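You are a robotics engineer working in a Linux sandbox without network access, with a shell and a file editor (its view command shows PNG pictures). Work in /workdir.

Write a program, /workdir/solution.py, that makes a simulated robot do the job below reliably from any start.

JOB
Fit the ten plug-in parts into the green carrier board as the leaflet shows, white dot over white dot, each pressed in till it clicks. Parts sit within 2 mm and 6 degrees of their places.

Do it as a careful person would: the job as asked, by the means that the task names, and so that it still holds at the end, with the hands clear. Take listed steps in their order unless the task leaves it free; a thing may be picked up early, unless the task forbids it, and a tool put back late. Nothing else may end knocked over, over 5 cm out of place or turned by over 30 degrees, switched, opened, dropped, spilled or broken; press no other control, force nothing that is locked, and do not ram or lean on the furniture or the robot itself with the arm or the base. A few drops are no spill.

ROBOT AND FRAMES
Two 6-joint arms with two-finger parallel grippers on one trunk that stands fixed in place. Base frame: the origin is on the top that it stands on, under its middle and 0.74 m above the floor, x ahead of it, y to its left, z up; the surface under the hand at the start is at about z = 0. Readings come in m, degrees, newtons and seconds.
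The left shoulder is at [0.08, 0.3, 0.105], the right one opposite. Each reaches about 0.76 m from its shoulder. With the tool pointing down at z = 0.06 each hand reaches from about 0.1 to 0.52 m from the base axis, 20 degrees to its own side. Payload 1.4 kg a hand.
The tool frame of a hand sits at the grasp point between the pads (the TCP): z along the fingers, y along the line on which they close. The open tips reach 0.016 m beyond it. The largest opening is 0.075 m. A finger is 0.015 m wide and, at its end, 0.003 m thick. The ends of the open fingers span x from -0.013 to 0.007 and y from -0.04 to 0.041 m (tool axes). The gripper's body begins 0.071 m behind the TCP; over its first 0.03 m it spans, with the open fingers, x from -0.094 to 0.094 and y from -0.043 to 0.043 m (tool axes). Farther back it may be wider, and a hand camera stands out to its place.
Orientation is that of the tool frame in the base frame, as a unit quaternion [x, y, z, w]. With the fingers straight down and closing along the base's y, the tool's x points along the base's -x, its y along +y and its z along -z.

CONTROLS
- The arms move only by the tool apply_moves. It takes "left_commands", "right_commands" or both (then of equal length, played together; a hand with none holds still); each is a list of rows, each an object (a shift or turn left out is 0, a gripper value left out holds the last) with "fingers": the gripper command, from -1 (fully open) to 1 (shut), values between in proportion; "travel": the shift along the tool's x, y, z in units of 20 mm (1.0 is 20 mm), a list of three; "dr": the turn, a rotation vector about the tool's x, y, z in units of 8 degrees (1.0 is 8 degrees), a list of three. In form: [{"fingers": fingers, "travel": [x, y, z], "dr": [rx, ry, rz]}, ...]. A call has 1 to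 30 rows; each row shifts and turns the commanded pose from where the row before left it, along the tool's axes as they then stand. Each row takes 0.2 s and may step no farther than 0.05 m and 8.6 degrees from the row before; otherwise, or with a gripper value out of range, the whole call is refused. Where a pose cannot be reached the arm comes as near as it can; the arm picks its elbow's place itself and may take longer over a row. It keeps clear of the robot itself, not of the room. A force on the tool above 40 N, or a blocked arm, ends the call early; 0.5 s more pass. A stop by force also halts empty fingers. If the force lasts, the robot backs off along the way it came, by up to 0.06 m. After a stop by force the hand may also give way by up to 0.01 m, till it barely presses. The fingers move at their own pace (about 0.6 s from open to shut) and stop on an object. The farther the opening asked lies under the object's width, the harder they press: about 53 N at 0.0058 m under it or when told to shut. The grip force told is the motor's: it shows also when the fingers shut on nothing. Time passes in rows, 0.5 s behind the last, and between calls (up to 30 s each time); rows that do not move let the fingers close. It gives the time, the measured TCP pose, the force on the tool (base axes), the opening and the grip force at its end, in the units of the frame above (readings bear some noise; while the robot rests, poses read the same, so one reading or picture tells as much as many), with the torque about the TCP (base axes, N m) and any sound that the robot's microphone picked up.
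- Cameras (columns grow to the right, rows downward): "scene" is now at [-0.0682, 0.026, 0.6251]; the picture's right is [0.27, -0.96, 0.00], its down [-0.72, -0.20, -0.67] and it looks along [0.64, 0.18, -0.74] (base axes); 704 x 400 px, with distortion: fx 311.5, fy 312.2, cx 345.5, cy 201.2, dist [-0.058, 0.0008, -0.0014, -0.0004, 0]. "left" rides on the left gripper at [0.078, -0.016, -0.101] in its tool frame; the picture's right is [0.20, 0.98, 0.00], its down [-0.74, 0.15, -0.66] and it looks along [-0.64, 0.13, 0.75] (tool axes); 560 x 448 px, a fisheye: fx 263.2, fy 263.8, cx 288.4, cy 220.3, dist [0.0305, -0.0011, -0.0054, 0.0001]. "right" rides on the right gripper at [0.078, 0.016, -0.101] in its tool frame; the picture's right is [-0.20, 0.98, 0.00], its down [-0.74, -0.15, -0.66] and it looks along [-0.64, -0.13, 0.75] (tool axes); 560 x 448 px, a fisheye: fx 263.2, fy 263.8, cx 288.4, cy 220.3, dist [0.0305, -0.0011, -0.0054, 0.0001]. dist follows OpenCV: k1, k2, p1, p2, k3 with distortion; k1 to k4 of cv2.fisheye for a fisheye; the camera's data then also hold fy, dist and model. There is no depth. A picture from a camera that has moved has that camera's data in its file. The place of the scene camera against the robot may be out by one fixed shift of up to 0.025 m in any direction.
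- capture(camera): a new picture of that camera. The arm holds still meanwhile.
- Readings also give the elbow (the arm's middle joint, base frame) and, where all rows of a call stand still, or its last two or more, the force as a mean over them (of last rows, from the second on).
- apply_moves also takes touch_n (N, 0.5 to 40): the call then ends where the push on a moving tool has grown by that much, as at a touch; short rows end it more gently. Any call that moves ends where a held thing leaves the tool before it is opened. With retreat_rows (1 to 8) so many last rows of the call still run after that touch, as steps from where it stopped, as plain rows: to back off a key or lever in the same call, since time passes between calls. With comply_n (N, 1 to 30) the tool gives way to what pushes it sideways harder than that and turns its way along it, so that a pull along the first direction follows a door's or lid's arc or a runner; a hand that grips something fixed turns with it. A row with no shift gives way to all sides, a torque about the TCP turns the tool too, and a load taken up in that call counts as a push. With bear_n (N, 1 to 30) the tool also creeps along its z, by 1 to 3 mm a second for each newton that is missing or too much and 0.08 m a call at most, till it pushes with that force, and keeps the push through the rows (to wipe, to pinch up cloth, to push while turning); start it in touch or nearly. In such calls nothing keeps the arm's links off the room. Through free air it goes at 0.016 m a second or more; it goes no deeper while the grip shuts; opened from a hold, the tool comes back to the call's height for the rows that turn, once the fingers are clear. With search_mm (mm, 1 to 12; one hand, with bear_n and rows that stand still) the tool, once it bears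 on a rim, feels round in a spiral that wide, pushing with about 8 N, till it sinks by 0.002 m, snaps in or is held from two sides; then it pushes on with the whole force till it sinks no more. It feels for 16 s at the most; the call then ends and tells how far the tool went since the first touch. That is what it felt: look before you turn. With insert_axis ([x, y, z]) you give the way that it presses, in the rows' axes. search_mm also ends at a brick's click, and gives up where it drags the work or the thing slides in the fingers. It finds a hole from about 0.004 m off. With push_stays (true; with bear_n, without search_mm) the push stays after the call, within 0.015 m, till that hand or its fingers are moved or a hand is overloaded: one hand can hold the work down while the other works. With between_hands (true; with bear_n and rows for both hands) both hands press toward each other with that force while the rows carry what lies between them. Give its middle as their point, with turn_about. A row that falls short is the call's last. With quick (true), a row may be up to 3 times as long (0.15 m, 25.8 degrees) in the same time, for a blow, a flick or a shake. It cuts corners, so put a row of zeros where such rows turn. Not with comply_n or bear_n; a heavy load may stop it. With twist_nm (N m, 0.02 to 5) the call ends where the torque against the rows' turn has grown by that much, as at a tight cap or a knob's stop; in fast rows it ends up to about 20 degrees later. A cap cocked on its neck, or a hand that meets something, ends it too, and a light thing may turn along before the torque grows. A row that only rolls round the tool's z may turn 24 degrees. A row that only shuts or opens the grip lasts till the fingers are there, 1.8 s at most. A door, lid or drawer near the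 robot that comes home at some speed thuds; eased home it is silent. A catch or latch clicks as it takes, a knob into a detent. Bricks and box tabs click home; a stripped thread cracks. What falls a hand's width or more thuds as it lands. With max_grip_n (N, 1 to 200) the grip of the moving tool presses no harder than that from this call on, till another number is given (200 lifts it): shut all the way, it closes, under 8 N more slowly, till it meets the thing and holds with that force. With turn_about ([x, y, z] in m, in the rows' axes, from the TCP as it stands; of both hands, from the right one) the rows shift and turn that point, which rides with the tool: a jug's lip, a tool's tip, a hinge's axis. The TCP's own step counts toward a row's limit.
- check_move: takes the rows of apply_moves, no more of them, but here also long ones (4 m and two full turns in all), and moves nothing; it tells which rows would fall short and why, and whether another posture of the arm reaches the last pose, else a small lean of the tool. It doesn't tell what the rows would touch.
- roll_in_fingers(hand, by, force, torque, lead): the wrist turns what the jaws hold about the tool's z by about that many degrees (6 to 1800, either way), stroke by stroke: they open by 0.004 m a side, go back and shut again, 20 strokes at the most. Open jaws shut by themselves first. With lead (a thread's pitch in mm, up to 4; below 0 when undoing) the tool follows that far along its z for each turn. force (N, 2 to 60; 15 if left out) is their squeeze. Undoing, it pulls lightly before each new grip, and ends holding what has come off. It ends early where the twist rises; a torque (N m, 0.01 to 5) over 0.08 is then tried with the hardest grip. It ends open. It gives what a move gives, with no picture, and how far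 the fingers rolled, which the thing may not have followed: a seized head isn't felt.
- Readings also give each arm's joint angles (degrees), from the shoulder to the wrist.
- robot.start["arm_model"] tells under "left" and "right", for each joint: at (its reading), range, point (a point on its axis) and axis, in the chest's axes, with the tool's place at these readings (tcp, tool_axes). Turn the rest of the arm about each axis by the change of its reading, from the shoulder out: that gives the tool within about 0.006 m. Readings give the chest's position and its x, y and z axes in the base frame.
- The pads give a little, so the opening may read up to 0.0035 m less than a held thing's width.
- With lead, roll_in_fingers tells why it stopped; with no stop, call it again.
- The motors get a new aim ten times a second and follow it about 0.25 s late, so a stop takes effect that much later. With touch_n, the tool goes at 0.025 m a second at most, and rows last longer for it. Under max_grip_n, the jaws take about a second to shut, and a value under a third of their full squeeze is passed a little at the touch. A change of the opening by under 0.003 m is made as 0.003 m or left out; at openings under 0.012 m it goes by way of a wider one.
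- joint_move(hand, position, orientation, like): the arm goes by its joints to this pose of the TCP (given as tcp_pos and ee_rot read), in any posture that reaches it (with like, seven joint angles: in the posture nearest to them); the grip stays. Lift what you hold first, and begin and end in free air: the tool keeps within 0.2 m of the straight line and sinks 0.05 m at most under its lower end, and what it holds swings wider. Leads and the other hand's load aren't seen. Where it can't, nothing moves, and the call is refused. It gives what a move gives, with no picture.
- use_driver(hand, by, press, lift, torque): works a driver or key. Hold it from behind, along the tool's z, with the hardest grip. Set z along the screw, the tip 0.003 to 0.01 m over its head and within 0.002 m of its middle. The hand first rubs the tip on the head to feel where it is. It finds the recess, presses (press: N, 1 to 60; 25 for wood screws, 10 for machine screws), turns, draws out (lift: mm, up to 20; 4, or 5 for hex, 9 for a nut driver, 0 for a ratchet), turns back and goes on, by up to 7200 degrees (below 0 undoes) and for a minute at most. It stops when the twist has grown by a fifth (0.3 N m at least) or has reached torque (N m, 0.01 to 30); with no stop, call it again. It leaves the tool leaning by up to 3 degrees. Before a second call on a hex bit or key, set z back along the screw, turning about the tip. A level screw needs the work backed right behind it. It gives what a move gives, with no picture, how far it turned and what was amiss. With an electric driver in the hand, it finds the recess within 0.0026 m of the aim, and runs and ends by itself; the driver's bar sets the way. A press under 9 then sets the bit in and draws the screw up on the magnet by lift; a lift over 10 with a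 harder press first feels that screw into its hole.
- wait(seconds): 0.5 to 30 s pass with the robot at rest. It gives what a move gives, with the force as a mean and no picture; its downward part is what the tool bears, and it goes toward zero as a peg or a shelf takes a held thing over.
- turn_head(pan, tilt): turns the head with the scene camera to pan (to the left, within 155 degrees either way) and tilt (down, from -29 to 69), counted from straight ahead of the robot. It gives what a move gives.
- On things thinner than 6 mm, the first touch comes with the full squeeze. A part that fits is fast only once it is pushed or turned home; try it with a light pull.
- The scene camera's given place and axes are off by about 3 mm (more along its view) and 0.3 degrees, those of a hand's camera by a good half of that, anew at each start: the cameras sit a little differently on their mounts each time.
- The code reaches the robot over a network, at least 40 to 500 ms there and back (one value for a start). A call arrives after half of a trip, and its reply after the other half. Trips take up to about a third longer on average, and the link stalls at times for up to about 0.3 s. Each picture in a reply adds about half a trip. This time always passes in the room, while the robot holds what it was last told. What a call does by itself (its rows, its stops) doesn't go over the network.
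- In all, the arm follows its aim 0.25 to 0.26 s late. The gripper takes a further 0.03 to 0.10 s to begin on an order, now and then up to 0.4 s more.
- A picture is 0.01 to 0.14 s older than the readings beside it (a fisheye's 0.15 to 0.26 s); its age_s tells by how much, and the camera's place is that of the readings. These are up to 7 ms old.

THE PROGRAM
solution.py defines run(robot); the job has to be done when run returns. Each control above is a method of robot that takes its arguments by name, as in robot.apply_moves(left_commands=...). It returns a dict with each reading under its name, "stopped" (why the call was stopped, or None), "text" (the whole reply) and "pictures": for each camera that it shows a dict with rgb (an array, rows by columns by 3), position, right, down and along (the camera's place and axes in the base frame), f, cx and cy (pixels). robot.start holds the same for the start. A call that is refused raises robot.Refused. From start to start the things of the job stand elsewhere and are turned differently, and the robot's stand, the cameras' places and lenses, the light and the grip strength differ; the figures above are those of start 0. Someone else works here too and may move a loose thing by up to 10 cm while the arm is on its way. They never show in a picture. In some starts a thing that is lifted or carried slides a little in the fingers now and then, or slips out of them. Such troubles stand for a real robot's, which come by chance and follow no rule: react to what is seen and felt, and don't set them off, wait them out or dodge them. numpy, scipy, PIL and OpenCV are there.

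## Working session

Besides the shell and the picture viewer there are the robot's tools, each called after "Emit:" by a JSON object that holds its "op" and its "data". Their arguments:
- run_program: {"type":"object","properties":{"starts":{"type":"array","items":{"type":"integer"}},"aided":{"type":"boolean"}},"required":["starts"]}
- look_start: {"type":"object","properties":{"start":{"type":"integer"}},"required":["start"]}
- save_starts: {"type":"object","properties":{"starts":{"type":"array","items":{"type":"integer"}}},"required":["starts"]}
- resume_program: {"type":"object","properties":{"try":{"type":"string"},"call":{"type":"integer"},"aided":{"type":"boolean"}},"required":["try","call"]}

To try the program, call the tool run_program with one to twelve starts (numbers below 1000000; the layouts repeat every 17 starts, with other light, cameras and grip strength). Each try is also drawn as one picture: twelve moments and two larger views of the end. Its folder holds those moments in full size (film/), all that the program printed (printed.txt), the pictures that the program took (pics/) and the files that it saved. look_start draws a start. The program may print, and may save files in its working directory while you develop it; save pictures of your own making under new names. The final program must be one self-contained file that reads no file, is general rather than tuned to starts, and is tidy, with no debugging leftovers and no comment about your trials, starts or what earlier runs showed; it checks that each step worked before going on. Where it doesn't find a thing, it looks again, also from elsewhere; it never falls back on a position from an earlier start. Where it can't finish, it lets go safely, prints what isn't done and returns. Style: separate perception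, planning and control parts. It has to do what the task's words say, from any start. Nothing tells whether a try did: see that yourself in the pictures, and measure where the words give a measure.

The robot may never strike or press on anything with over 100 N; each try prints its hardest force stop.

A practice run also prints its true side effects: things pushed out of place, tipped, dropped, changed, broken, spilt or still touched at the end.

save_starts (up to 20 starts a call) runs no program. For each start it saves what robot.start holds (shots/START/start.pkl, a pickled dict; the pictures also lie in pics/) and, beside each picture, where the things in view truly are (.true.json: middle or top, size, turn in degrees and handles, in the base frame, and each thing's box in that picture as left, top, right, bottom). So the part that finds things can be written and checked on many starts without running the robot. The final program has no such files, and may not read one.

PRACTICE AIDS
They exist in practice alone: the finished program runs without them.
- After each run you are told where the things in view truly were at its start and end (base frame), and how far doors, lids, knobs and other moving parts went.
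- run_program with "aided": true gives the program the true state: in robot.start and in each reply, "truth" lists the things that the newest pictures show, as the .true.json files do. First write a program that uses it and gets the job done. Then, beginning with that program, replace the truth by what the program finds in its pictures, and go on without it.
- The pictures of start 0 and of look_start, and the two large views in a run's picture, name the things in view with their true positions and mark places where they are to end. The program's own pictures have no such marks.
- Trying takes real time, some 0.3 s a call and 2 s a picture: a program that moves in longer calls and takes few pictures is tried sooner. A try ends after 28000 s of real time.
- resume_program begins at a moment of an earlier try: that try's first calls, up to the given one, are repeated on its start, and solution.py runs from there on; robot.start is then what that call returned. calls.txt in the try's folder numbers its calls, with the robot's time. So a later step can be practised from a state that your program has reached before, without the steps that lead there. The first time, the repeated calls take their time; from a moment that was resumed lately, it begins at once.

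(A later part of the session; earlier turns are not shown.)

View /workdir/pics/f.png

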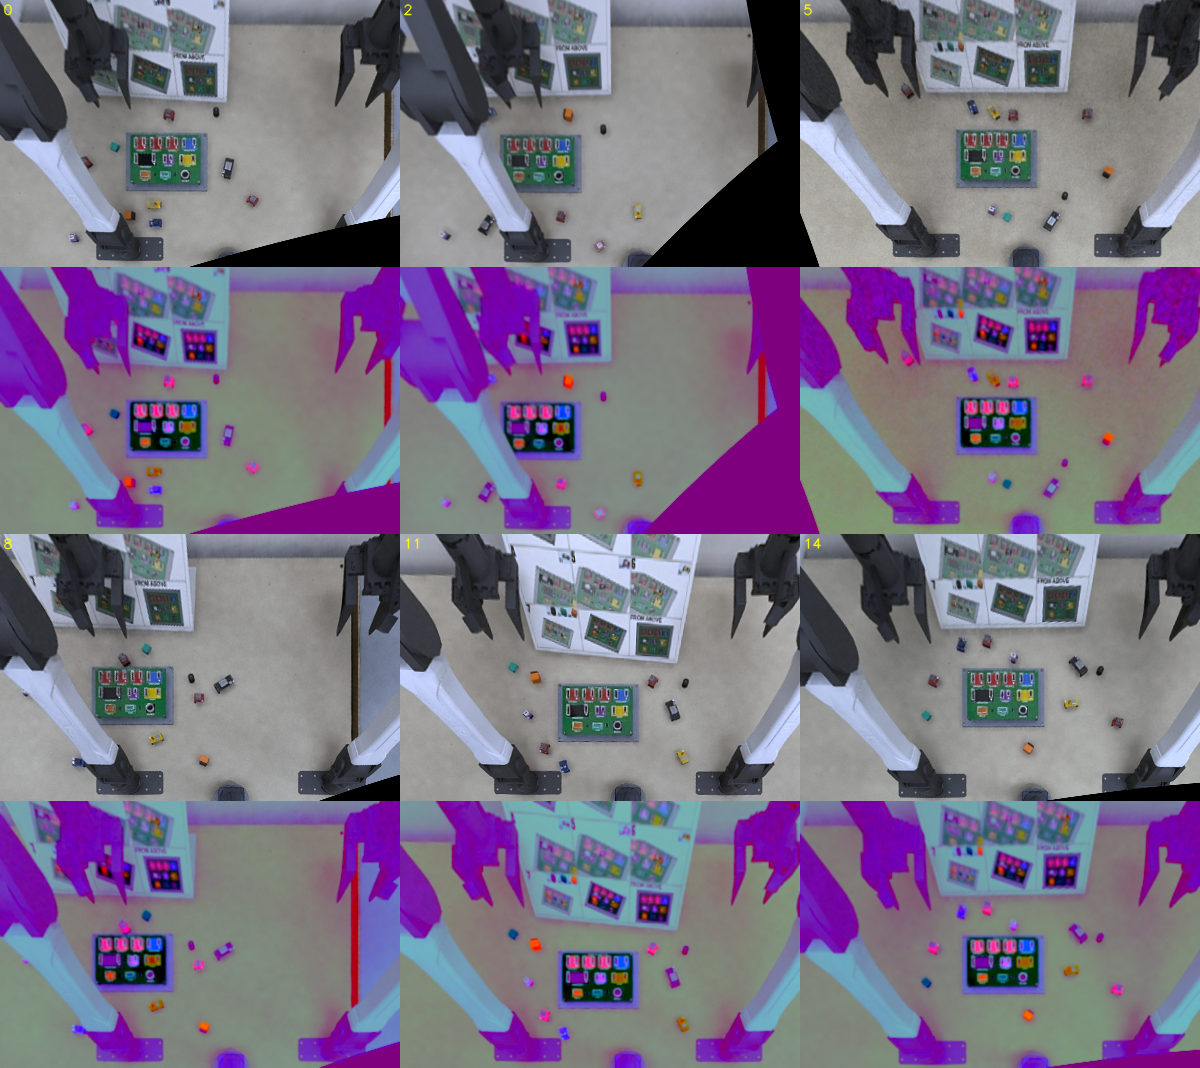

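```bash
cd /workdir; ls -la . src dev runs; wc -l src/*; cat src/0_head.py src/a_geometry.py src/a_kinematics.py
```

```text
.:
total 40
drwxr-xr-x  9 agent agent 4096 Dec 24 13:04 .
drwxr-xr-x 22 root  root  4096 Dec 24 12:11 ..
drwxr-xr-x  3 agent agent 4096 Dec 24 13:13 dev
drwxr-xr-x  3 agent agent 4096 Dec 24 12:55 old
drwxr-xr-x  2 agent agent 4096 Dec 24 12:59 pics
drwxr-xr-x 11 agent agent 4096 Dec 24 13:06 runs
drwxr-xr-x 19 agent agent 4096 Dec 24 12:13 shots
-rw-r--r--  1 agent agent 2686 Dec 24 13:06 solution.py
drwxr-xr-x  2 agent agent 4096 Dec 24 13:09 src
drwxr-xr-x  3 agent agent 4096 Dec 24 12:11 start0

dev:
total 1512
drwxr-xr-x 3 agent agent   4096 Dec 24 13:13 .
drwxr-xr-x 9 agent agent   4096 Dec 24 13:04 ..
-rw-r--r-- 1 agent agent     49 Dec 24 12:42 P_buzzer.pkl
-rw-r--r-- 1 agent agent    273 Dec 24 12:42 P_driver.pkl
-rw-r--r-- 1 agent agent    302 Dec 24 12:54 P_f.pkl
-rw-r--r-- 1 agent agent     88 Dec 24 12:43 P_fuse.pkl
-rw-r--r-- 1 agent agent    385 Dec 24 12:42 P_processor.pkl
-rw-r--r-- 1 agent agent    301 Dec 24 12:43 P_radio.pkl
-rw-r--r-- 1 agent agent    357 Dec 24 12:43 P_regulator.pkl
-rw-r--r-- 1 agent agent     88 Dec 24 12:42 P_relay.pkl
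-rw-r--r-- 1 agent agent    245 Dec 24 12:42 P_sensor.pkl
drwxr-xr-x 2 agent agent   4096 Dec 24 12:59 __pycache__
-rw-r--r-- 1 agent agent   3493 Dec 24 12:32 bP.pkl
-rw-r--r-- 1 agent agent   3708 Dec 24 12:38 bP2.pkl
-rw-r--r-- 1 agent agent   7309 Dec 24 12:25 base.py
-rw-r--r-- 1 agent agent   3898 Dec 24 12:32 boardfit.py
-rw-r--r-- 1 agent agent 508954 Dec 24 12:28 bposes.pkl
-rw-r--r-- 1 agent agent 158556 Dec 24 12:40 bposes2.pkl
-rw-r--r-- 1 agent agent    537 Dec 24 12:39 bposes2.py
-rw-r--r-- 1 agent agent    575 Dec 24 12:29 br.py
-rw-r--r-- 1 agent agent   1026 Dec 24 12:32 br2.py
-rw-r--r-- 1 agent agent   1112 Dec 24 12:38 br3.log
-rw-r--r-- 1 agent agent    560 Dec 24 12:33 br3.py
-rw-r--r-- 1 agent agent   2466 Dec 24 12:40 cal.py
-rw-r--r-- 1 agent agent   2624 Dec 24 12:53 cal2.py
-rw-r--r-- 1 agent agent   2455 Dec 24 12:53 cal3.py
-rw-r--r-- 1 agent agent 663783 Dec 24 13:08 chk.pkl
-rw-r--r-- 1 agent agent   4085 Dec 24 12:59 exp.py
-rw-r--r-- 1 agent agent   2698 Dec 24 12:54 fing.log
-rw-r--r-- 1 agent agent   2345 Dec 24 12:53 fing.py
-rw-r--r-- 1 agent agent    794 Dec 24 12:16 kin0.py
-rw-r--r-- 1 agent agent    826 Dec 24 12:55 lib.py
-rw-r--r-- 1 agent agent   5748 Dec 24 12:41 partfit.py
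-rw-r--r-- 1 agent agent  16303 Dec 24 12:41 pposes.pkl
-rw-r--r-- 1 agent agent   1330 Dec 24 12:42 pr.py
-rw-r--r-- 1 agent agent   1849 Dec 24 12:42 pr1.log
-rw-r--r-- 1 agent agent   2706 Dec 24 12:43 pr2.log
-rw-r--r-- 1 agent agent    485 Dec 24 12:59 show.py
-rw-r--r-- 1 agent agent    422 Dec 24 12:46 t1.py
-rw-r--r-- 1 agent agent    484 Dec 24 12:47 t2.py
-rw-r--r-- 1 agent agent    832 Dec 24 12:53 t3.py
-rw-r--r-- 1 agent agent    378 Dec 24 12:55 t4.py
-rw-r--r-- 1 agent agent    532 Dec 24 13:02 t5.py
-rw-r--r-- 1 agent agent    472 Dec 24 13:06 t6.py
-rw-r--r-- 1 agent agent    402 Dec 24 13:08 t7.py
-rw-r--r-- 1 agent agent   1007 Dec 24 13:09 t8.py
-rw-r--r-- 1 agent agent    808 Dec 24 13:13 t9.py
-rw-r--r-- 1 agent agent   6775 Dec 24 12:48 vis.py

runs:
total 44
drwxr-xr-x 11 agent agent 4096 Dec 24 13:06 .
drwxr-xr-x  9 agent agent 4096 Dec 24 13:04 ..
drwxr-xr-x  3 agent agent 4096 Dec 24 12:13 002_start1
drwxr-xr-x  4 agent agent 4096 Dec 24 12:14 003_start6
drwxr-xr-x  4 agent agent 4096 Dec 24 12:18 004_start6
drwxr-xr-x  4 agent agent 4096 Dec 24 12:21 005_start6
drwxr-xr-x  4 agent agent 4096 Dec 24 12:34 006_start4
drwxr-xr-x  4 agent agent 4096 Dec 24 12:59 007_start6
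drwxr-xr-x  4 agent agent 4096 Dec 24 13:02 008_start6
drwxr-xr-x  4 agent agent 4096 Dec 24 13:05 009_start6
drwxr-xr-x  4 agent agent 4096 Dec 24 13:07 010_start6

src:
total 68
drwxr-xr-x 2 agent agent  4096 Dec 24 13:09 .
drwxr-xr-x 9 agent agent  4096 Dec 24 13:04 ..
-rw-r--r-- 1 agent agent   327 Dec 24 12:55 0_head.py
-rw-r--r-- 1 agent agent  1479 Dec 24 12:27 a_geometry.py
-rw-r--r-- 1 agent agent  3401 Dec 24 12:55 a_kinematics.py
-rw-r--r-- 1 agent agent  4011 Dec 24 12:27 b_solids.py
-rw-r--r-- 1 agent agent  6800 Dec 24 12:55 b_things.py
-rw-r--r-- 1 agent agent 12738 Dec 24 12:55 c_render.py
-rw-r--r-- 1 agent agent  6788 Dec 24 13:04 d_views.py
-rw-r--r-- 1 agent agent  2852 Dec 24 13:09 e_room.py
-rw-r--r-- 1 agent agent  4853 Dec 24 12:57 f_control.py
   12 src/0_head.py
   66 src/a_geometry.py
   67 src/a_kinematics.py
   77 src/b_solids.py
  132 src/b_things.py
  254 src/c_render.py
  135 src/d_views.py
   57 src/e_room.py
  106 src/f_control.py
  906 total
"""Fits the ten plug-in parts into the green carrier board."""

import itertools
from collections import namedtuple
from functools import lru_cache

import cv2
import numpy as np
from scipy import sparse
from scipy.optimize import least_squares
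from scipy.spatial import ConvexHull
from scipy.spatial.transform import Rotation
# =============================================================================
# GEOMETRY
# =============================================================================

rad, deg, inv, norm = np.radians, np.degrees, np.linalg.inv, np.linalg.norm
MM = 0.001
UP = np.array([0.0, 0.0, 1.0])


def rot_x(a):
    c, s = np.cos(a), np.sin(a)
    return np.array([[1, 0, 0], [0, c, -s], [0, s, c]])


def rot_y(a):
    c, s = np.cos(a), np.sin(a)
    return np.array([[c, 0, s], [0, 1, 0], [-s, 0, c]])


def rot_z(a):
    c, s = np.cos(a), np.sin(a)
    return np.array([[c, -s, 0], [s, c, 0], [0, 0, 1]])


def rot_of(vector):
    return cv2.Rodrigues(np.asarray(vector, float))[0]


def rotvec(pose):
    return Rotation.from_matrix(pose[:3, :3]).as_rotvec()


def frame(rotation=np.eye(3), at=(0, 0, 0)):
    pose = np.eye(4)
    pose[:3, :3], pose[:3, 3] = rotation, at
    return pose


def shift(x, y, z):
    return frame(at=(x, y, z))


def carry(pose, points):
    return np.asarray(points, float) @ pose[:3, :3].T + pose[:3, 3]


def nudge(pose, twist):
    """The pose after a small shift and turn in its own axes."""
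    return pose @ frame(rot_of(twist[3:]), twist[:3])


def twist_between(a, b):
    step = inv(a) @ b
    return np.r_[step[:3, 3], rotvec(step)]


def heading(pose):
    return np.arctan2(pose[1, 0], pose[0, 0])


def wrap(angle):
    return (angle + np.pi) % (2 * np.pi) - np.pi


def unit(vector):
    return np.asarray(vector, float) / norm(vector)
# =============================================================================
# MODELS: the arms
# =============================================================================

SIDES = {"left": -1, "right": 1}
JOINT_LIMITS = rad([[-148, 173], [-88, 118], [2, 175], [-88, 88], [2, 178], [-118, 118]])
UPPER_ARM, FOREARM, ELBOW_BEND = 0.264, np.hypot(0.06, 0.245), np.arctan2(0.06, 0.245)
WRIST_TO_TCP = np.array([0.044, 0.0, 0.1663])
TIP = 0.016               # how far the fingertips reach beyond the TCP
FULL_OPENING = 0.075
POINTING_DOWN = np.diag([-1.0, 1.0, -1.0])


def tool_turn(yaw, pitch=0.0):
    """Fingers down with the camera looking towards yaw; a pitch above 0 lowers the camera."""
    return rot_z(yaw) @ rot_y(-pitch) @ POINTING_DOWN


class Arm:
    """One arm's kinematics. 'Read' poses are those that the robot reckons, 'true' ones are calibrated."""

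    def __init__(self, name):
        self.name, self.side = name, SIDES[name]
        self.foot = np.array([0.06, -0.3 * self.side, 0.105])
        right = unit([-self.side * 0.203, 0.979, 0])
        along = unit(np.cross(right, np.cross([-0.643, -self.side * 0.133, 0.754], right)))
        self.mount = frame(np.array([right, np.cross(along, right), along]).T, (0.078, self.side * 0.016, -0.101))
        self.joint_errors, self.tool_error = np.zeros(6), np.eye(4)

    def links(self, q):
        """The frames of the shoulder, the elbow, the two wrist joints and the tool."""
        shoulder = frame(rot_z(self.side * q[0]), self.foot) @ frame(rot_y(q[1]), (0.02, 0, 0))
        elbow = shoulder @ frame(rot_y(q[2]), (0, 0, UPPER_ARM))
        wrist = elbow @ frame(rot_y(q[3]), (-0.06, 0, 0.245))
        roll = wrist @ frame(rot_x(self.side * (q[4] - np.pi / 2)) @ rot_z(self.side * q[5]), (0, 0, 0.074))
        return shoulder, elbow, wrist, roll, roll @ shift(*WRIST_TO_TCP)

    def read_pose(self, q):
        return self.links(q)[-1]

    def true_pose(self, q):
        return self.read_pose(q + self.joint_errors) @ self.tool_error

    def read_joints(self, pose):
        """The joint angles for a read pose, whatever their limits; None where it is too far."""
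        wrist = pose[:3, 3] - pose[:3, :3] @ WRIST_TO_TCP - self.foot
        yaw = np.arctan2(wrist[1], wrist[0])
        turn = rot_z(-yaw) @ pose[:3, :3]
        pitch = np.arctan2(turn[0, 2], turn[2, 2]) % (2 * np.pi)
        out, up = np.hypot(*wrist[:2]) - 0.02 - 0.074 * np.sin(pitch), wrist[2] - 0.074 * np.cos(pitch)
        cosine = (out ** 2 + up ** 2 - UPPER_ARM ** 2 - FOREARM ** 2) / (2 * UPPER_ARM * FOREARM)
        if abs(cosine) > 0.97:
            return None
        bend = np.arccos(cosine)
        shoulder = np.arctan2(out, up) - np.arctan2(FOREARM * np.sin(bend), UPPER_ARM + FOREARM * cosine)
        return np.array([self.side * yaw, shoulder, bend + ELBOW_BEND, pitch - shoulder - bend - ELBOW_BEND,
                         np.pi / 2 - self.side * np.arcsin(np.clip(turn[1, 2], -1, 1)),
                         self.side * np.arctan2(turn[1, 0], turn[1, 1])])

    def joints_for(self, pose):
        """The joint readings at which the tool truly has this pose, or None."""
        q = self.read_joints(pose @ inv(self.tool_error))
        return None if q is None else q - self.joint_errors


def limit_margin(q):
    return -1.0 if q is None else min((q - JOINT_LIMITS[:, 0]).min(), (JOINT_LIMITS[:, 1] - q).min())
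```

```bash
cd /workdir; cat src/b_solids.py src/b_things.py
```

```text
# =============================================================================
# MODELS: the shapes of the board, the parts and the fingers (sizes in mm)
# =============================================================================

class Solid:
    """A convex body given by its planes, perhaps with a convex hollow that is open at the top."""

    def __init__(self, planes, faces, low, high):
        self.planes, self.faces = np.asarray(planes, float), np.asarray(faces, np.int16)
        self.low, self.high = np.asarray(low, float), np.asarray(high, float)
        self.hollow = None


class Model:
    """Solids whose faces have an expected colour, relative to that of the table."""

    def __init__(self):
        self.solids, self.tags, self._colours = [], {}, []

    def _face(self, tag, colour):
        if tag not in self.tags:
            self.tags[tag] = len(self._colours)
            self._colours.append(colour)
        return self.tags[tag]

    def _prism(self, name, material, normals, offsets, sides, z, low, high):
        top, side = (np.array(c) for c in MATERIALS[material])
        planes = [(*n, 0, d * MM) for n, d in zip(normals, offsets)] + [(0, 0, 1, z[1] * MM), (0, 0, -1, -z[0] * MM)]
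        if z[1] - z[0] < 0.3:
            faces = [self._face((name, material, "top"), top)] * len(planes)
        else:
            faces = [self._face((name, material, s), side) for s in sides]
            faces += [self._face((name, material, "top"), top), self._face((name, material, "foot"), side)]
        return Solid(planes, faces, np.r_[low, z[0]] * MM, np.r_[high, z[1]] * MM)

    def _block(self, name, material, at, size, z):
        low, high = np.subtract(at, np.divide(size, 2)), np.add(at, np.divide(size, 2))
        return self._prism(name, material, [(1, 0), (-1, 0), (0, 1), (0, -1)],
                           [high[0], -low[0], high[1], -low[1]], ["+x", "-x", "+y", "-y"], z, low, high)

    def _disc(self, name, material, at, radius, z):
        count = 20 if radius > 4 else 10
        angles = np.arange(count) * 2 * np.pi / count
        normals = np.c_[np.cos(angles), np.sin(angles)]
        offsets = normals @ at + radius * (1 - 1.6 / count ** 2)
        sides = [i * 4 // count for i in range(count)]
        return self._prism(name, material, normals, offsets, sides, z, np.subtract(at, radius), np.add(at, radius))

    def _shape(self, name, material, at, size, z):
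        return (self._block if np.ndim(size) else self._disc)(name, material, at, size, z)

    def add(self, name, material, at, size, z):
        """A block (size: length and width) or an upright cylinder (size: radius) between two heights."""
        self.solids.append(self._shape(name, material, at, size, z))
        return self

    def hollow(self, name, lining, floor, at, size, bottom):
        """Hollows out the last solid from its top down to the given height."""
        outer = self.solids[-1]
        outer.hollow = self._shape(name, lining, at, size, (bottom, outer.high[2] / MM + 0.01))
        outer.hollow.faces[-1] = self._face((name, floor, "floor"), np.array(MATERIALS[floor][0]))

    def add_hull(self, name, material, corners):
        corners = np.asarray(corners, float) * MM
        planes = np.unique(ConvexHull(corners).equations.round(7), axis=0) * (1, 1, 1, -1)
        faces = [self._face((name, material, int(np.argmax(np.r_[p[:3], -p[:3]]))), np.array(MATERIALS[material][1]))
                 for p in planes]
        self.solids.append(Solid(planes, faces, corners.min(0), corners.max(0)))
        return self

    def done(self):
        grid = np.array(list(itertools.product((0, 0.25, 0.5, 0.75, 1), (0, 0.25, 0.5, 0.75, 1), (0, 1))))
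        self.probes = np.array([s.low + grid * (s.high - s.low) for s in self.solids])
        self.colours = np.array(self._colours, np.float32)
        self.low, self.high = self.probes.min((0, 1)), self.probes.max((0, 1))
        self.outline = self.low + grid * (self.high - self.low)
        return self
# Colours of a material's upward and sideways faces, as multiples of the table's colour.
MATERIALS = {
    "green": ((0.22, 0.62, 0.42), (0.15, 0.40, 0.28)),
    "grey": ((0.62, 0.70, 0.95), (0.40, 0.45, 0.60)),
    "white": ((1.20, 1.33, 1.65), (0.75, 0.82, 0.98)),
    "print": ((0.75, 1.00, 1.10), (0.75, 1.00, 1.10)),
    "lining": ((0.50, 0.55, 0.65), (0.50, 0.55, 0.65)),
    "dark": ((0.15, 0.17, 0.20), (0.13, 0.14, 0.16)),
    "black": ((0.25, 0.28, 0.36), (0.15, 0.17, 0.21)),
    "red": ((0.92, 0.25, 0.30), (0.60, 0.15, 0.18)),
    "blue": ((0.32, 0.62, 1.35), (0.12, 0.25, 0.65)),
    "navy": ((0.18, 0.40, 1.10), (0.10, 0.22, 0.60)),
    "purple": ((0.65, 0.32, 1.10), (0.40, 0.18, 0.70)),
    "yellow": ((1.15, 1.05, 0.20), (0.75, 0.65, 0.10)),
    "orange": ((1.25, 0.72, 0.25), (0.85, 0.45, 0.14)),
    "teal": ((0.25, 0.95, 1.00), (0.12, 0.55, 0.55)),
    "metal": ((0.90, 1.00, 1.25), (0.65, 0.70, 0.82)),
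    "copper": ((0.70, 0.35, 0.18), (0.55, 0.26, 0.12)),
    "finger": ((0.30, 0.33, 0.42), (0.27, 0.30, 0.38)),
}

BOARD_HEIGHT = 0.018      # top of the green board over the table
SOCKET_HEIGHT = 5.7
SOCKET_WALL = 2.2

# Plug-in modules: length and width. Each has a long header at -x, a short one and the dot at +x.
MODULES = {"driver": (28, 24), "regulator": (34, 22), "processor": (56, 26), "sensor": (22, 18), "radio": (38, 20)}

# The board's places in the order of the leaflet: part, middle, field colour, label width.
# The board's x runs to the right along its rows, its y from the buzzer's row to the drivers'.
PLACES = [
    ("driver", (-71.8, 44.8), "red", 24), ("driver", (-25.8, 44.8), "red", 24), ("driver", (20.1, 44.8), "red", 24),
    ("regulator", (69.0, 44.8), "blue", 31),
    ("processor", (-57.9, -1.0), "black", 32),
    ("sensor", (8.15, -1.0), "purple", 20.5),
    ("radio", (64.1, -1.0), "yellow", 16),
    ("relay", (-58.0, -44.95), "orange", 17), ("fuse", (0.1, -44.95), "teal", 13), ("buzzer", (58.1, -44.95), "black", 21),
]


def board_model():
    model = Model()
    model.add("plate", "grey", (0, 0), (237, 170.5), (-BOARD_HEIGHT / MM, -11))
    model.add("board", "green", (0, 0), (203.7, 141), (-1.6, 0))

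    def socket(name, at, size, floor):
        model.add(name, "white", at, np.add(size, SOCKET_WALL * (1 + np.ndim(size))), (0, SOCKET_HEIGHT))
        model.hollow(name, "lining", floor, at, size, 0.3)

    for index, (kind, (x, y), colour, label) in enumerate(PLACES):
        if kind in MODULES:
            length, width = MODULES[kind]
            field, end = (length + 8.8, width + 8.8), length / 2 - 2.5
            socket((index, "long"), (x - end, y), (5.3, width + 0.25), "dark")
            socket((index, "short"), (x + end, y + 3), (5.3, width - 5.75), "dark")
            model.add((index, "dot"), "white", (x + end, y - width / 2 + 1.27), 2.43, (0, 0.1))
        else:
            field, size = {"relay": ((29, 23), (20.2, 14.2)), "fuse": ((29, 18), (20.2, 9.2)),
                           "buzzer": ((27, 27), 9.3)}[kind]
            socket(index, (x, y), size, colour)
        model.add("outline", "white", (x, y), np.add(field, 1), (0, 0.03))
        model.add(index, colour, (x, y), field, (0, 0.06))
        model.add("label", "print", (x, y - field[1] / 2 - 3.4), (label, 3.7), (0, 0.03))
    return model.done()


# ---- The parts. Each has its origin under the middle of its plug, and the board's axes once it is seated.

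HEADER_HEIGHT, PCB_TOP = 7.2, 8.8
PLUGS = {"relay": (24, 18, 25), "fuse": (22, 10, 20), "buzzer": (18, 18, 17)}
PCB_COLOURS = {"driver": "red", "regulator": "navy", "processor": "black", "sensor": "purple", "radio": "yellow"}

# What stands on each module: material, middle, size or radius, height over the PCB.
COMPONENTS = {
    "driver": [("metal", (0, 0), (15.1, 15.1), 1.6)] + [("metal", (3.4 * i, 0), (1.55, 15.1), 11.8) for i in range(-2, 3)],
    "regulator": [("black", (-4.7, 0.5), (11.2, 11.2), 7.7), ("metal", (5.9, 4.8), 3.7, 10.7),
                  ("metal", (5.9, -4.7), 3.7, 10.7)],
    "processor": [("metal", (-2.4, 0.2), (22.2, 17.7), 3.2), ("metal", (16.4, -9), (8, 6.5), 3.7),
                  ("black", (16, 4.4), (7.3, 6.4), 1.2)],
    "sensor": [("white", (0, 0), (9.5, 13.6), 8.8)],
    "radio": [("metal", (-3.9, 0.5), (14, 14.8), 3), ("copper", (9.8, 1.8), 2.5, 11)],
}


@lru_cache(None)
def part_model(kind):
    model = Model()
    if kind == "buzzer":
        return model.add("body", "black", (0, 0), 9, (0, 17)).add("hole", "metal", (0, 0), 1.4, (17, 17.1)).done()
    if kind in PLUGS:
        length, width, height = PLUGS[kind]
        plug, body, size = ("black", "orange", (19.7, 13.8)) if kind == "relay" else ("teal", "teal", (19.8, 8.6))
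        return model.add("plug", plug, (0, 0), size, (0, 7)).add("body", body, (0, 0), (length, width), (7, height)).done()
    length, width = MODULES[kind]
    model.add("long", "black", (2.5 - length / 2, 0), (5, width - 0.4), (0, HEADER_HEIGHT))
    model.add("short", "black", (length / 2 - 2.5, 3), (5, width - 6.4), (0, HEADER_HEIGHT))
    model.add("pcb", PCB_COLOURS[kind], (0, 0), (length, width), (HEADER_HEIGHT, PCB_TOP))
    model.add("dot", "white", (length / 2 - 3, 3 - width / 2), 2.5, (PCB_TOP, PCB_TOP + 0.15))
    for index, (material, at, size, height) in enumerate(COMPONENTS[kind]):
        model.add(index if kind != "driver" else index > 0, material, at, size, (PCB_TOP, PCB_TOP + height))
    if kind == "sensor":
        top = PCB_TOP + COMPONENTS[kind][0][3]
        model.add("arrow", "dark", (0, -1.8), (2, 6), (top, top + 0.1))
        model.add_hull("arrow", "dark", [(x, y, z) for x, y in ((-3.3, 0.5), (3.3, 0.5), (0, 5.5)) for z in (top, top + 0.1)])
    return model.done()


# ---- The gripper, in the tool's frame. A finger's sections: z, back, inner and outer front, inner and outer face.

FINGER_SECTIONS = [(15.7, -4.5, 5.0, 7.1, 0.17, 2.15), (-11.3, -31.9, 12.4, 6.3, 0.7, 7.6), (-50, -56, 20.5, 7, 4.6, 24)]
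FINGER_ROOT = [(-26, -42, 14, 6, 3, 13), (-48, -60, 20, 11, 3, 27), (-75, -70, 22, 20, 2, 27)]


def add_fingers(model, sections, opening):
    rings = [[(back, inner, z), (back, outer, z), (front, inner, z), (corner, outer, z)]
             for z, back, front, corner, inner, outer in sections]
    for side in (-1, 1):
        for upper, lower in zip(rings, rings[1:]):
            model.add_hull(side, "finger", (np.array(upper + lower) + (0, opening / 2, 0)) * (1, side, 1))
    return model


@lru_cache(64)
def finger_model(opening):
    return add_fingers(Model(), FINGER_SECTIONS, opening).done()


@lru_cache(64)
def gripper_bulk(opening):
    """A generous shape round the gripper behind its fingertips."""
    model = add_fingers(Model(), FINGER_ROOT, opening)
    return model.add("body", "finger", (-36, 0), (116, 100), (-200, -63)).done()
```

```bash
cd /workdir; cat src/c_render.py src/d_views.py
```

```text
# =============================================================================
# PERCEPTION: pictures, drawing the models, fitting them
# =============================================================================

FISHEYE_EDGE = rad(59)    # beyond this angle a hand's picture goes dark
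LENS_BLUR = 1.0           # pixels
PIXELS_PER_SAMPLE = 12    # neighbouring pixels that together tell as much as one free sample


class Picture:
    """One camera picture with its lens model."""

    _ray_tables = {}

    def __init__(self, data):
        self.rgb = np.asarray(data["rgb"], np.float32) / 255
        self.focal = np.array([data["f"], data.get("fy", data["f"])])
        self.centre = np.array([data["cx"], data["cy"]])
        self.dist = np.asarray(data.get("dist", np.zeros(5)), float)
        self.fisheye = data.get("model") == "fisheye"
        u, _, v = np.linalg.svd(np.array([data["right"], data["down"], data["along"]]).T)
        self.given = frame(u @ v, data["position"])
        self.size = self.rgb.shape[1], self.rgb.shape[0]
        self.valid = np.ones(self.rgb.shape[:2], bool)
        if self.fisheye:
            self.valid = self.ray_table(1)[..., 2] > np.cos(FISHEYE_EDGE)

    def project(self, points):
        """Pixels of points that are given in the camera's frame."""
        k = self.dist
        if self.fisheye:
            radius = np.hypot(points[..., 0], points[..., 1]) + 1e-12
            angle = np.minimum(np.arctan2(radius, points[..., 2]), 1.6)
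            gain = angle * np.polyval([k[3], k[2], k[1], k[0], 1], angle ** 2) / radius
            flat = points[..., :2] * gain[..., None]
        else:
            flat = np.clip(points[..., :2] / np.maximum(points[..., 2:], 1e-3), -1.6, 1.6)
            flat = flat + self._distortion(flat)
        return flat * self.focal + self.centre

    def _distortion(self, flat):
        k, x, y = self.dist, flat[..., 0], flat[..., 1]
        r2 = x * x + y * y
        radial = r2 * (k[0] + r2 * (k[1] + r2 * k[4]))
        return np.stack([x * radial + 2 * k[2] * x * y + k[3] * (r2 + 2 * x * x),
                         y * radial + 2 * k[3] * x * y + k[2] * (r2 + 2 * y * y)], -1)

    def rays(self, pixels):
        """Unit rays through pixels, in the camera's frame."""
        k, seen = self.dist, (np.asarray(pixels, float) - self.centre) / self.focal
        if self.fisheye:
            angle = radius = norm(seen, axis=-1, keepdims=True) + 1e-12
            for _ in range(5):
                angle = radius / np.polyval([k[3], k[2], k[1], k[0], 1], angle ** 2)
            return np.concatenate([seen * np.sin(angle) / radius, np.cos(angle)], -1)
        flat = seen
        for _ in range(8):
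            flat = seen - self._distortion(flat)
        ray = np.concatenate([flat, np.ones_like(flat[..., :1])], -1)
        return ray / norm(ray, axis=-1, keepdims=True)

    def ray_table(self, fine):
        """Rays for the whole picture, fine x fine of them to a pixel."""
        key = (fine, self.size, *self.focal, *self.centre, *self.dist)
        if key not in self._ray_tables:
            axes = [(np.arange(n * fine) + 0.5) / fine - 0.5 for n in self.size]
            rows = [self.rays(np.stack([axes[0], np.full_like(axes[0], y)], -1)) for y in axes[1]]
            self._ray_tables[key] = np.array(rows, np.float32)
        return self._ray_tables[key]

    def window(self, points, margin):
        """The pixel box (left, top, right, bottom) round some points."""
        pixels = self.project(points)
        low = np.clip(np.floor(pixels.min(0)) - margin, 0, self.size)
        high = np.clip(np.ceil(pixels.max(0)) + margin + 1, 0, self.size)
        return tuple(int(v) for v in (*low, *high))

    def pixel_jacobian(self, points):
        step = 1e-5
        return np.stack([self.project(points + step * axis) - self.project(points - step * axis)
                         for axis in np.eye(3)], -1) / (2 * step)


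def blur(image, sigma):
    return cv2.GaussianBlur(image, (0, 0), sigma, borderType=cv2.BORDER_REPLICATE) if sigma else image


def grow(mask, pixels):
    kernel = cv2.getStructuringElement(cv2.MORPH_ELLIPSE, (2 * pixels + 1,) * 2)
    return cv2.dilate(mask.astype(np.uint8), kernel) > 0


def sample(image, pixels):
    pixels = pixels.astype(np.float32)
    return cv2.remap(image, pixels[:, :1], pixels[:, 1:], cv2.INTER_LINEAR,
                     borderMode=cv2.BORDER_REPLICATE)[:, 0]


def extreme(values, rows, pick, better):
    """Per pixel, the least or greatest of some planes' values, and that plane."""
    best, plane = values[rows[0]], np.full(values.shape[1:], rows[0], np.int16)
    for row in rows[1:]:
        plane[better(values[row], best)] = row
        best = pick(best, values[row])
    return best, plane


def cut(planes, camera, rays):
    """Inverse distances at which rays enter and leave a convex body, with the planes met."""
    slack = planes[:, 3] - planes[:, :3] @ camera[:3, 3]
    slack[np.abs(slack) < 1e-7] = 1e-7
    slopes = (planes[:, :3] @ camera[:3, :3] / slack[:, None]).astype(np.float32)
    values = (slopes @ rays.reshape(-1, 3).T).reshape(len(planes), *rays.shape[:2])
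    front, back = np.flatnonzero(slack < 0), np.flatnonzero(slack > 0)
    if not len(front):
        nothing = np.zeros(rays.shape[:2], np.float32)
        return nothing, nothing.astype(np.int16), nothing, values
    enter, plane = extreme(values, front, np.minimum, np.less)
    leave = np.maximum(values[back].max(0), 0) if len(back) else np.zeros_like(enter)
    return enter, plane, leave, (values, back)


class Drawing:
    """Models ray-cast into a window of a picture: which face each ray meets, and how near."""

    def __init__(self, picture, items, window, fine=2):
        self.picture, self.window, self.fine = picture, window, fine
        left, top, right, bottom = window
        self.pixels = np.s_[top:bottom, left:right]
        rays = picture.ray_table(fine)[top * fine:bottom * fine, left * fine:right * fine]
        self.face = np.zeros(rays.shape[:2], np.int16)
        self.nearness = np.zeros(rays.shape[:2], np.float32)
        self.owner = np.concatenate([[-1]] + [np.full(len(m.colours), i) for i, (m, _) in enumerate(items)])
        self.expected = np.vstack([[1, 1, 1]] + [model.colours for model, _ in items]).astype(np.float32)
        first = 1
        for model, pose in items:
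            self._draw(model, pose, rays, first)
            first += len(model.colours)

    def _draw(self, model, pose, rays, first):
        camera = inv(pose)
        probes = self.picture.project(carry(pose, model.probes)) - self.window[:2]
        limit = rays.shape[1], rays.shape[0]
        low, high = probes.min(1), probes.max(1)
        margin = 1.5 + 0.02 * (high - low).max(1, keepdims=True)
        low = np.clip((low - margin) * self.fine, 0, limit).astype(int)
        high = np.clip((high + margin + 1) * self.fine, 0, limit).astype(int)
        for solid, (x0, y0), (x1, y1) in zip(model.solids, low, high):
            if x1 <= x0 or y1 <= y0:
                continue
            area = np.s_[y0:y1, x0:x1]
            enter, plane, leave, _ = cut(solid.planes, camera, rays[area])
            hit, face = enter > leave, solid.faces[plane]
            if solid.hollow is not None and hit.any():
                mouth, _, wall, (values, back) = cut(solid.hollow.planes, camera, rays[area])
                inside = (mouth >= enter) & (wall < enter)
                plane = extreme(values, back, np.maximum, np.greater)[1]
                enter = np.where(inside, wall, enter)
                face = np.where(inside, solid.hollow.faces[plane], face)
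            hit &= enter > self.nearness[area]
            np.copyto(self.nearness[area], enter, where=hit)
            np.copyto(self.face[area], face + np.int16(first), where=hit)

    def shrink(self, image):
        left, top, right, bottom = self.window
        return cv2.resize(image, (right - left, bottom - top), interpolation=cv2.INTER_AREA)

    def paint(self, colours, sigma):
        return blur(self.shrink(np.take(colours, self.face, axis=0)), sigma)

    def cover(self, item):
        """The share of each pixel that shows one of the items."""
        return self.shrink(np.take((self.owner == item).astype(np.float32), self.face))

    def shares(self):
        """A sparse matrix: the share of each pixel that each face covers."""
        height, width = (n // self.fine for n in self.face.shape)
        faces = self.face.reshape(height, self.fine, width, self.fine).transpose(0, 2, 1, 3).ravel()
        count = self.fine ** 2
        return sparse.csr_matrix((np.full(len(faces), 1 / count, np.float32), faces.astype(np.int32),
                                  np.arange(0, len(faces) + 1, count)), (height * width, len(self.owner)))

    def seen_colours(self, usable, start, trust):
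        """The colour of each face as the picture shows it; small faces stay near their start colour."""
        shares, image = self.shares(), self.picture.rgb[self.pixels]
        weight = usable.astype(np.float32)
        area = (shares.T @ weight.ravel())[:, None]
        colours = start.copy()
        for _ in range(4):
            drawn = blur((shares @ colours).reshape(image.shape), LENS_BLUR)
            error = blur((image - drawn) * weight[..., None], LENS_BLUR)
            colours += (shares.T @ error.reshape(-1, 3) + trust * (start - colours)) / (area + trust)
        return np.clip(colours, 0, 1)

    def nearest_surface(self, reach):
        """For each pixel, the distance to the nearest surface within reach, and the item it belongs to."""
        middle = np.s_[self.fine // 2::self.fine, self.fine // 2::self.fine]
        nearness, owner = self.nearness[middle], self.owner[self.face[middle]]
        kernel = cv2.getStructuringElement(cv2.MORPH_ELLIPSE, (2 * reach + 1,) * 2)
        best, whose = np.zeros_like(nearness), np.full(owner.shape, -1)
        for item in np.unique(owner[owner >= 0]):
            near = cv2.dilate(np.where(owner == item, nearness, 0).astype(np.float32), kernel)
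            whose[near > best] = item
            best = np.maximum(best, near)
        return 1 / np.maximum(best, 1e-3), whose


def band_pass(image, usable, sigma):
    """An image smoothed by sigma and freed from slow changes of light."""
    weight = usable.astype(np.float32)[..., None].repeat(3, -1)
    smooth = [blur(image * weight, s) / (blur(weight, s) + 1e-4) for s in (sigma, 2.5 + 2 * sigma)]
    return smooth[0] - 0.85 * smooth[1]


class Match:
    """A drawing set against the picture, to pull one of its items into place."""

    def __init__(self, drawing, item, pose, colours, usable, sigma, most=5000):
        picture = self.picture = drawing.picture
        self.corner = np.array(drawing.window[:2])
        self.seen = band_pass(picture.rgb[drawing.pixels], usable, sigma)
        self.drawn = band_pass(drawing.paint(colours, LENS_BLUR), usable, sigma)
        slope = np.stack([cv2.Scharr(self.drawn, cv2.CV_32F, *d) / 32 for d in ((1, 0), (0, 1))], -1)
        reach = int(round(1.5 + sigma))
        distance, whose = drawing.nearest_surface(reach)
        strength = np.sqrt((slope ** 2).sum((2, 3))) * ((whose == item) & ~grow(~usable, reach - 1))
        rows, cols = np.nonzero(strength > max(0.06 * strength.max(), 1e-3))
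        keep = np.s_[::len(rows) // most + 1]
        rows, cols = self.at = rows[keep], cols[keep]
        self.count = len(rows)
        points = picture.ray_table(1)[drawing.pixels][rows, cols] * distance[rows, cols, None]
        self.points = carry(inv(pose), points)
        self.template = self.drawn[rows, cols]
        along = slope[rows, cols] @ (picture.pixel_jacobian(points.astype(float)) @ pose[:3, :3])
        self.jacobian = np.concatenate([along, np.cross(self.points[:, None], along)], -1)

    def residual(self, pose):
        return sample(self.seen, self.picture.project(carry(pose, self.points)) - self.corner) - self.template

    def normal_equations(self, pose):
        """The information matrix and the pull on the item's twist."""
        error = self.residual(pose)
        size = (error ** 2).sum(1)
        scale = max(np.median(size), 1e-4)
        weight = 1 / (scale + size / 3) / PIXELS_PER_SAMPLE
        weighted = (self.jacobian * weight[:, None, None]).reshape(-1, 6)
        return weighted.T @ self.jacobian.reshape(-1, 6), -weighted.T @ error.ravel()

    def agreement(self, pose):
        """The correlation of drawn and seen, 1 at best."""
        drawn = self.template - self.template.mean(0)
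        seen = self.residual(pose) + self.template
        seen -= seen.mean(0)
        return float((drawn * seen).sum() / (norm(drawn) * norm(seen) + 1e-9))
Fit = namedtuple("Fit", "pose agreement information")
NO_FIT = Fit(None, 0.0, None)


def belief(pose, axes, shifts_mm, turns_deg):
    """The information matrix for a pose's twist, from its spreads along and about some axes."""
    turn = np.kron(np.eye(2), axes[:3, :3].T @ pose[:3, :3])
    return turn.T @ np.diag(np.r_[np.multiply(shifts_mm, MM), rad(turns_deg)] ** -2.0) @ turn


class View:
    """A picture with the place of its camera, the pixels that may be used and what is known to stand in it."""

    def __init__(self, picture, camera, usable, props=()):
        self.picture, self.camera, self.usable, self.props = picture, camera, usable, list(props)
        self.light = self._table_colour()

    def ground(self, height=0.0, step=1):
        """For each pixel, the point of a level plane that it shows."""
        rays = self.picture.ray_table(1)[::step, ::step] @ self.camera[:3, :3].T.astype(np.float32)
        reach = (height - self.camera[2, 3]) / np.minimum(rays[..., 2:], -1e-3)
        return self.camera[:3, 3] + rays * reach

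    def _table_colour(self):
        """The commonest light, warm colour in the work area."""
        chosen = self.usable[::3, ::3] & in_work_area(self.ground(step=3))
        colours = self.picture.rgb[::3, ::3][chosen if chosen.sum() > 200 else self.usable[::3, ::3]]
        warmth = np.log((colours[:, :2] + 0.02) / (colours[:, 1:] + 0.02))
        warm = (np.abs(warmth - (0.12, 0.22)) < (0.17, 0.16)).all(1) & (colours[:, 1] > 0.2)
        return np.median(colours[warm] if warm.sum() > 50 else colours, 0)

    def pixels(self, points):
        return self.picture.project(carry(inv(self.camera), points))

    def sees(self, points):
        """Which of the points fall on usable pixels."""
        local = carry(inv(self.camera), points)
        pixels = np.round(self.picture.project(local)).astype(int)
        inside = (local[..., 2] > 0.01) & ((pixels >= 0) & (pixels < self.picture.size)).all(-1)
        pixels[~inside] = 0
        return inside & self.usable[pixels[..., 1], pixels[..., 0]]

    def draw(self, model, pose, others=(), fine=2, margin=12):
        """A drawing of the model, with all else that is known, in a window round it; None if it is out of sight."""
        back = inv(self.camera)
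        window = self.picture.window(carry(back @ pose, model.outline), margin)
        if min(window[2] - window[0], window[3] - window[1]) < margin + 4:
            return None
        items = [(m, back @ p) for m, p in [(model, pose), *others, *self.props]]
        return Drawing(self.picture, items, window, fine)

    def fit(self, model, pose, prior, sigmas, others=(), anchor=None):
        """Pulls a model onto the picture, coarse to fine. The prior holds it to the anchor, or to where it began."""
        anchor, back = pose if anchor is None else anchor, inv(self.camera)
        for sigma in sigmas:
            drawing = self.draw(model, pose, others, fine=1 if sigma > 2.2 else 2 if sigma > 0.8 else 3)
            if drawing is None:
                return NO_FIT
            usable, colours = self.usable[drawing.pixels], drawing.expected * self.light
            if sigma < 2:
                colours = drawing.seen_colours(usable, colours, 3)
            match = Match(drawing, 0, back @ pose, colours, usable, sigma)
            if match.count < 20:
                return NO_FIT
            for _ in range(12):
                information, pull = match.normal_equations(back @ pose)
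                step = np.linalg.solve(information + prior, pull - prior @ twist_between(anchor, pose))
                pose = nudge(pose, step)
                if norm(step[:3]) < 0.02 * MM:
                    break
        return Fit(pose, match.agreement(back @ pose), information)


def in_work_area(points):
    return (points[..., 0] > 0.0) & (points[..., 0] < 0.62) & (np.abs(points[..., 1]) < 0.7)


def hand_view(data, arm, joints, opening):
    picture, tool, opening = Picture(data), arm.true_pose(joints), round(max(opening, 0) / MM, 1)
    bulk = Drawing(picture, [(gripper_bulk(round(opening)), inv(arm.mount))], (0, 0, *picture.size), 1)
    return View(picture, tool @ arm.mount, picture.valid & ~grow(bulk.cover(0) > 0, 3), [(finger_model(opening), tool)])


def calibrate_mount(arm, view):
    """Sets where the camera sits on the gripper, from the fingers in its picture. Tells whether that worked."""
    (model, tool), = view.props
    bare = View(view.picture, view.camera, view.usable)
    fit = bare.fit(model, tool, belief(tool, tool, [2] * 3, [0.03] * 3), (3, 2, 1.2, 0.8, 0.8))
    if fit.agreement > 0.85:
        arm.mount = inv(fit.pose) @ view.camera
    return fit.agreement > 0.85


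def fit_board(view, model, guess, doubt, others=()):
    """The board in a view, if it lies within doubt (m) of the guess."""
    loose = belief(guess, guess, [30] * 3, [6] * 3)
    if doubt > 0.004:
        steps = np.arange(-int(doubt / 0.014), int(doubt / 0.014) + 1) * 0.014
        best = NO_FIT
        for x, y in sorted(itertools.product(steps, steps), key=norm):
            best = max(best, view.fit(model, shift(x, y, 0) @ guess, loose, (9, 6, 4, 2.5), others), key=agreement_of)
            if best.agreement > 0.75:
                break
        guess = best.pose
    fit = NO_FIT if guess is None else view.fit(model, guess, loose, (2.5, 1.5, 1, 0.6), others)
    return fit if fit.agreement > 0.75 else NO_FIT


def agreement_of(fit):
    return fit.agreement


class Calibration:
    """Finds the board's place and the arms' joint errors together, from the hands' views of the board."""

    def __init__(self, arms, board):
        self.arms, self.first_board, self.board, self.sightings = arms, board, board, []
        self.state = np.zeros(3 + 12 * len(arms))
        self.spread = np.r_[0.02, 0.02, rad(0.5), np.tile(np.r_[rad([2.5] * 6), [1.0 * MM] * 3, rad([0.15] * 3)], len(arms))]

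    def count(self, arm):
        return sum(sighting[0] is arm for sighting in self.sightings)

    def add(self, arm, joints, board_in_camera):
        self.sightings.append((arm, joints, inv(board_in_camera)))
        self.state = least_squares(self._errors, self.state, x_scale=self.spread, loss="soft_l1", max_nfev=8).x
        self._errors(self.state)

    def _errors(self, state):
        self.board = nudge(self.first_board, np.r_[state[:2], 0, 0, 0, state[2]])
        for arm, values in zip(self.arms, state[3:].reshape(-1, 12)):
            arm.joint_errors, arm.tool_error = values[:6], nudge(np.eye(4), values[6:])
        errors = [twist_between(arm.true_pose(joints), self.board @ camera @ inv(arm.mount))
                  / np.r_[[0.7 * MM] * 3, [rad(0.2)] * 3] for arm, joints, camera in self.sightings]
        return np.r_[np.ravel(errors), state / self.spread]
```

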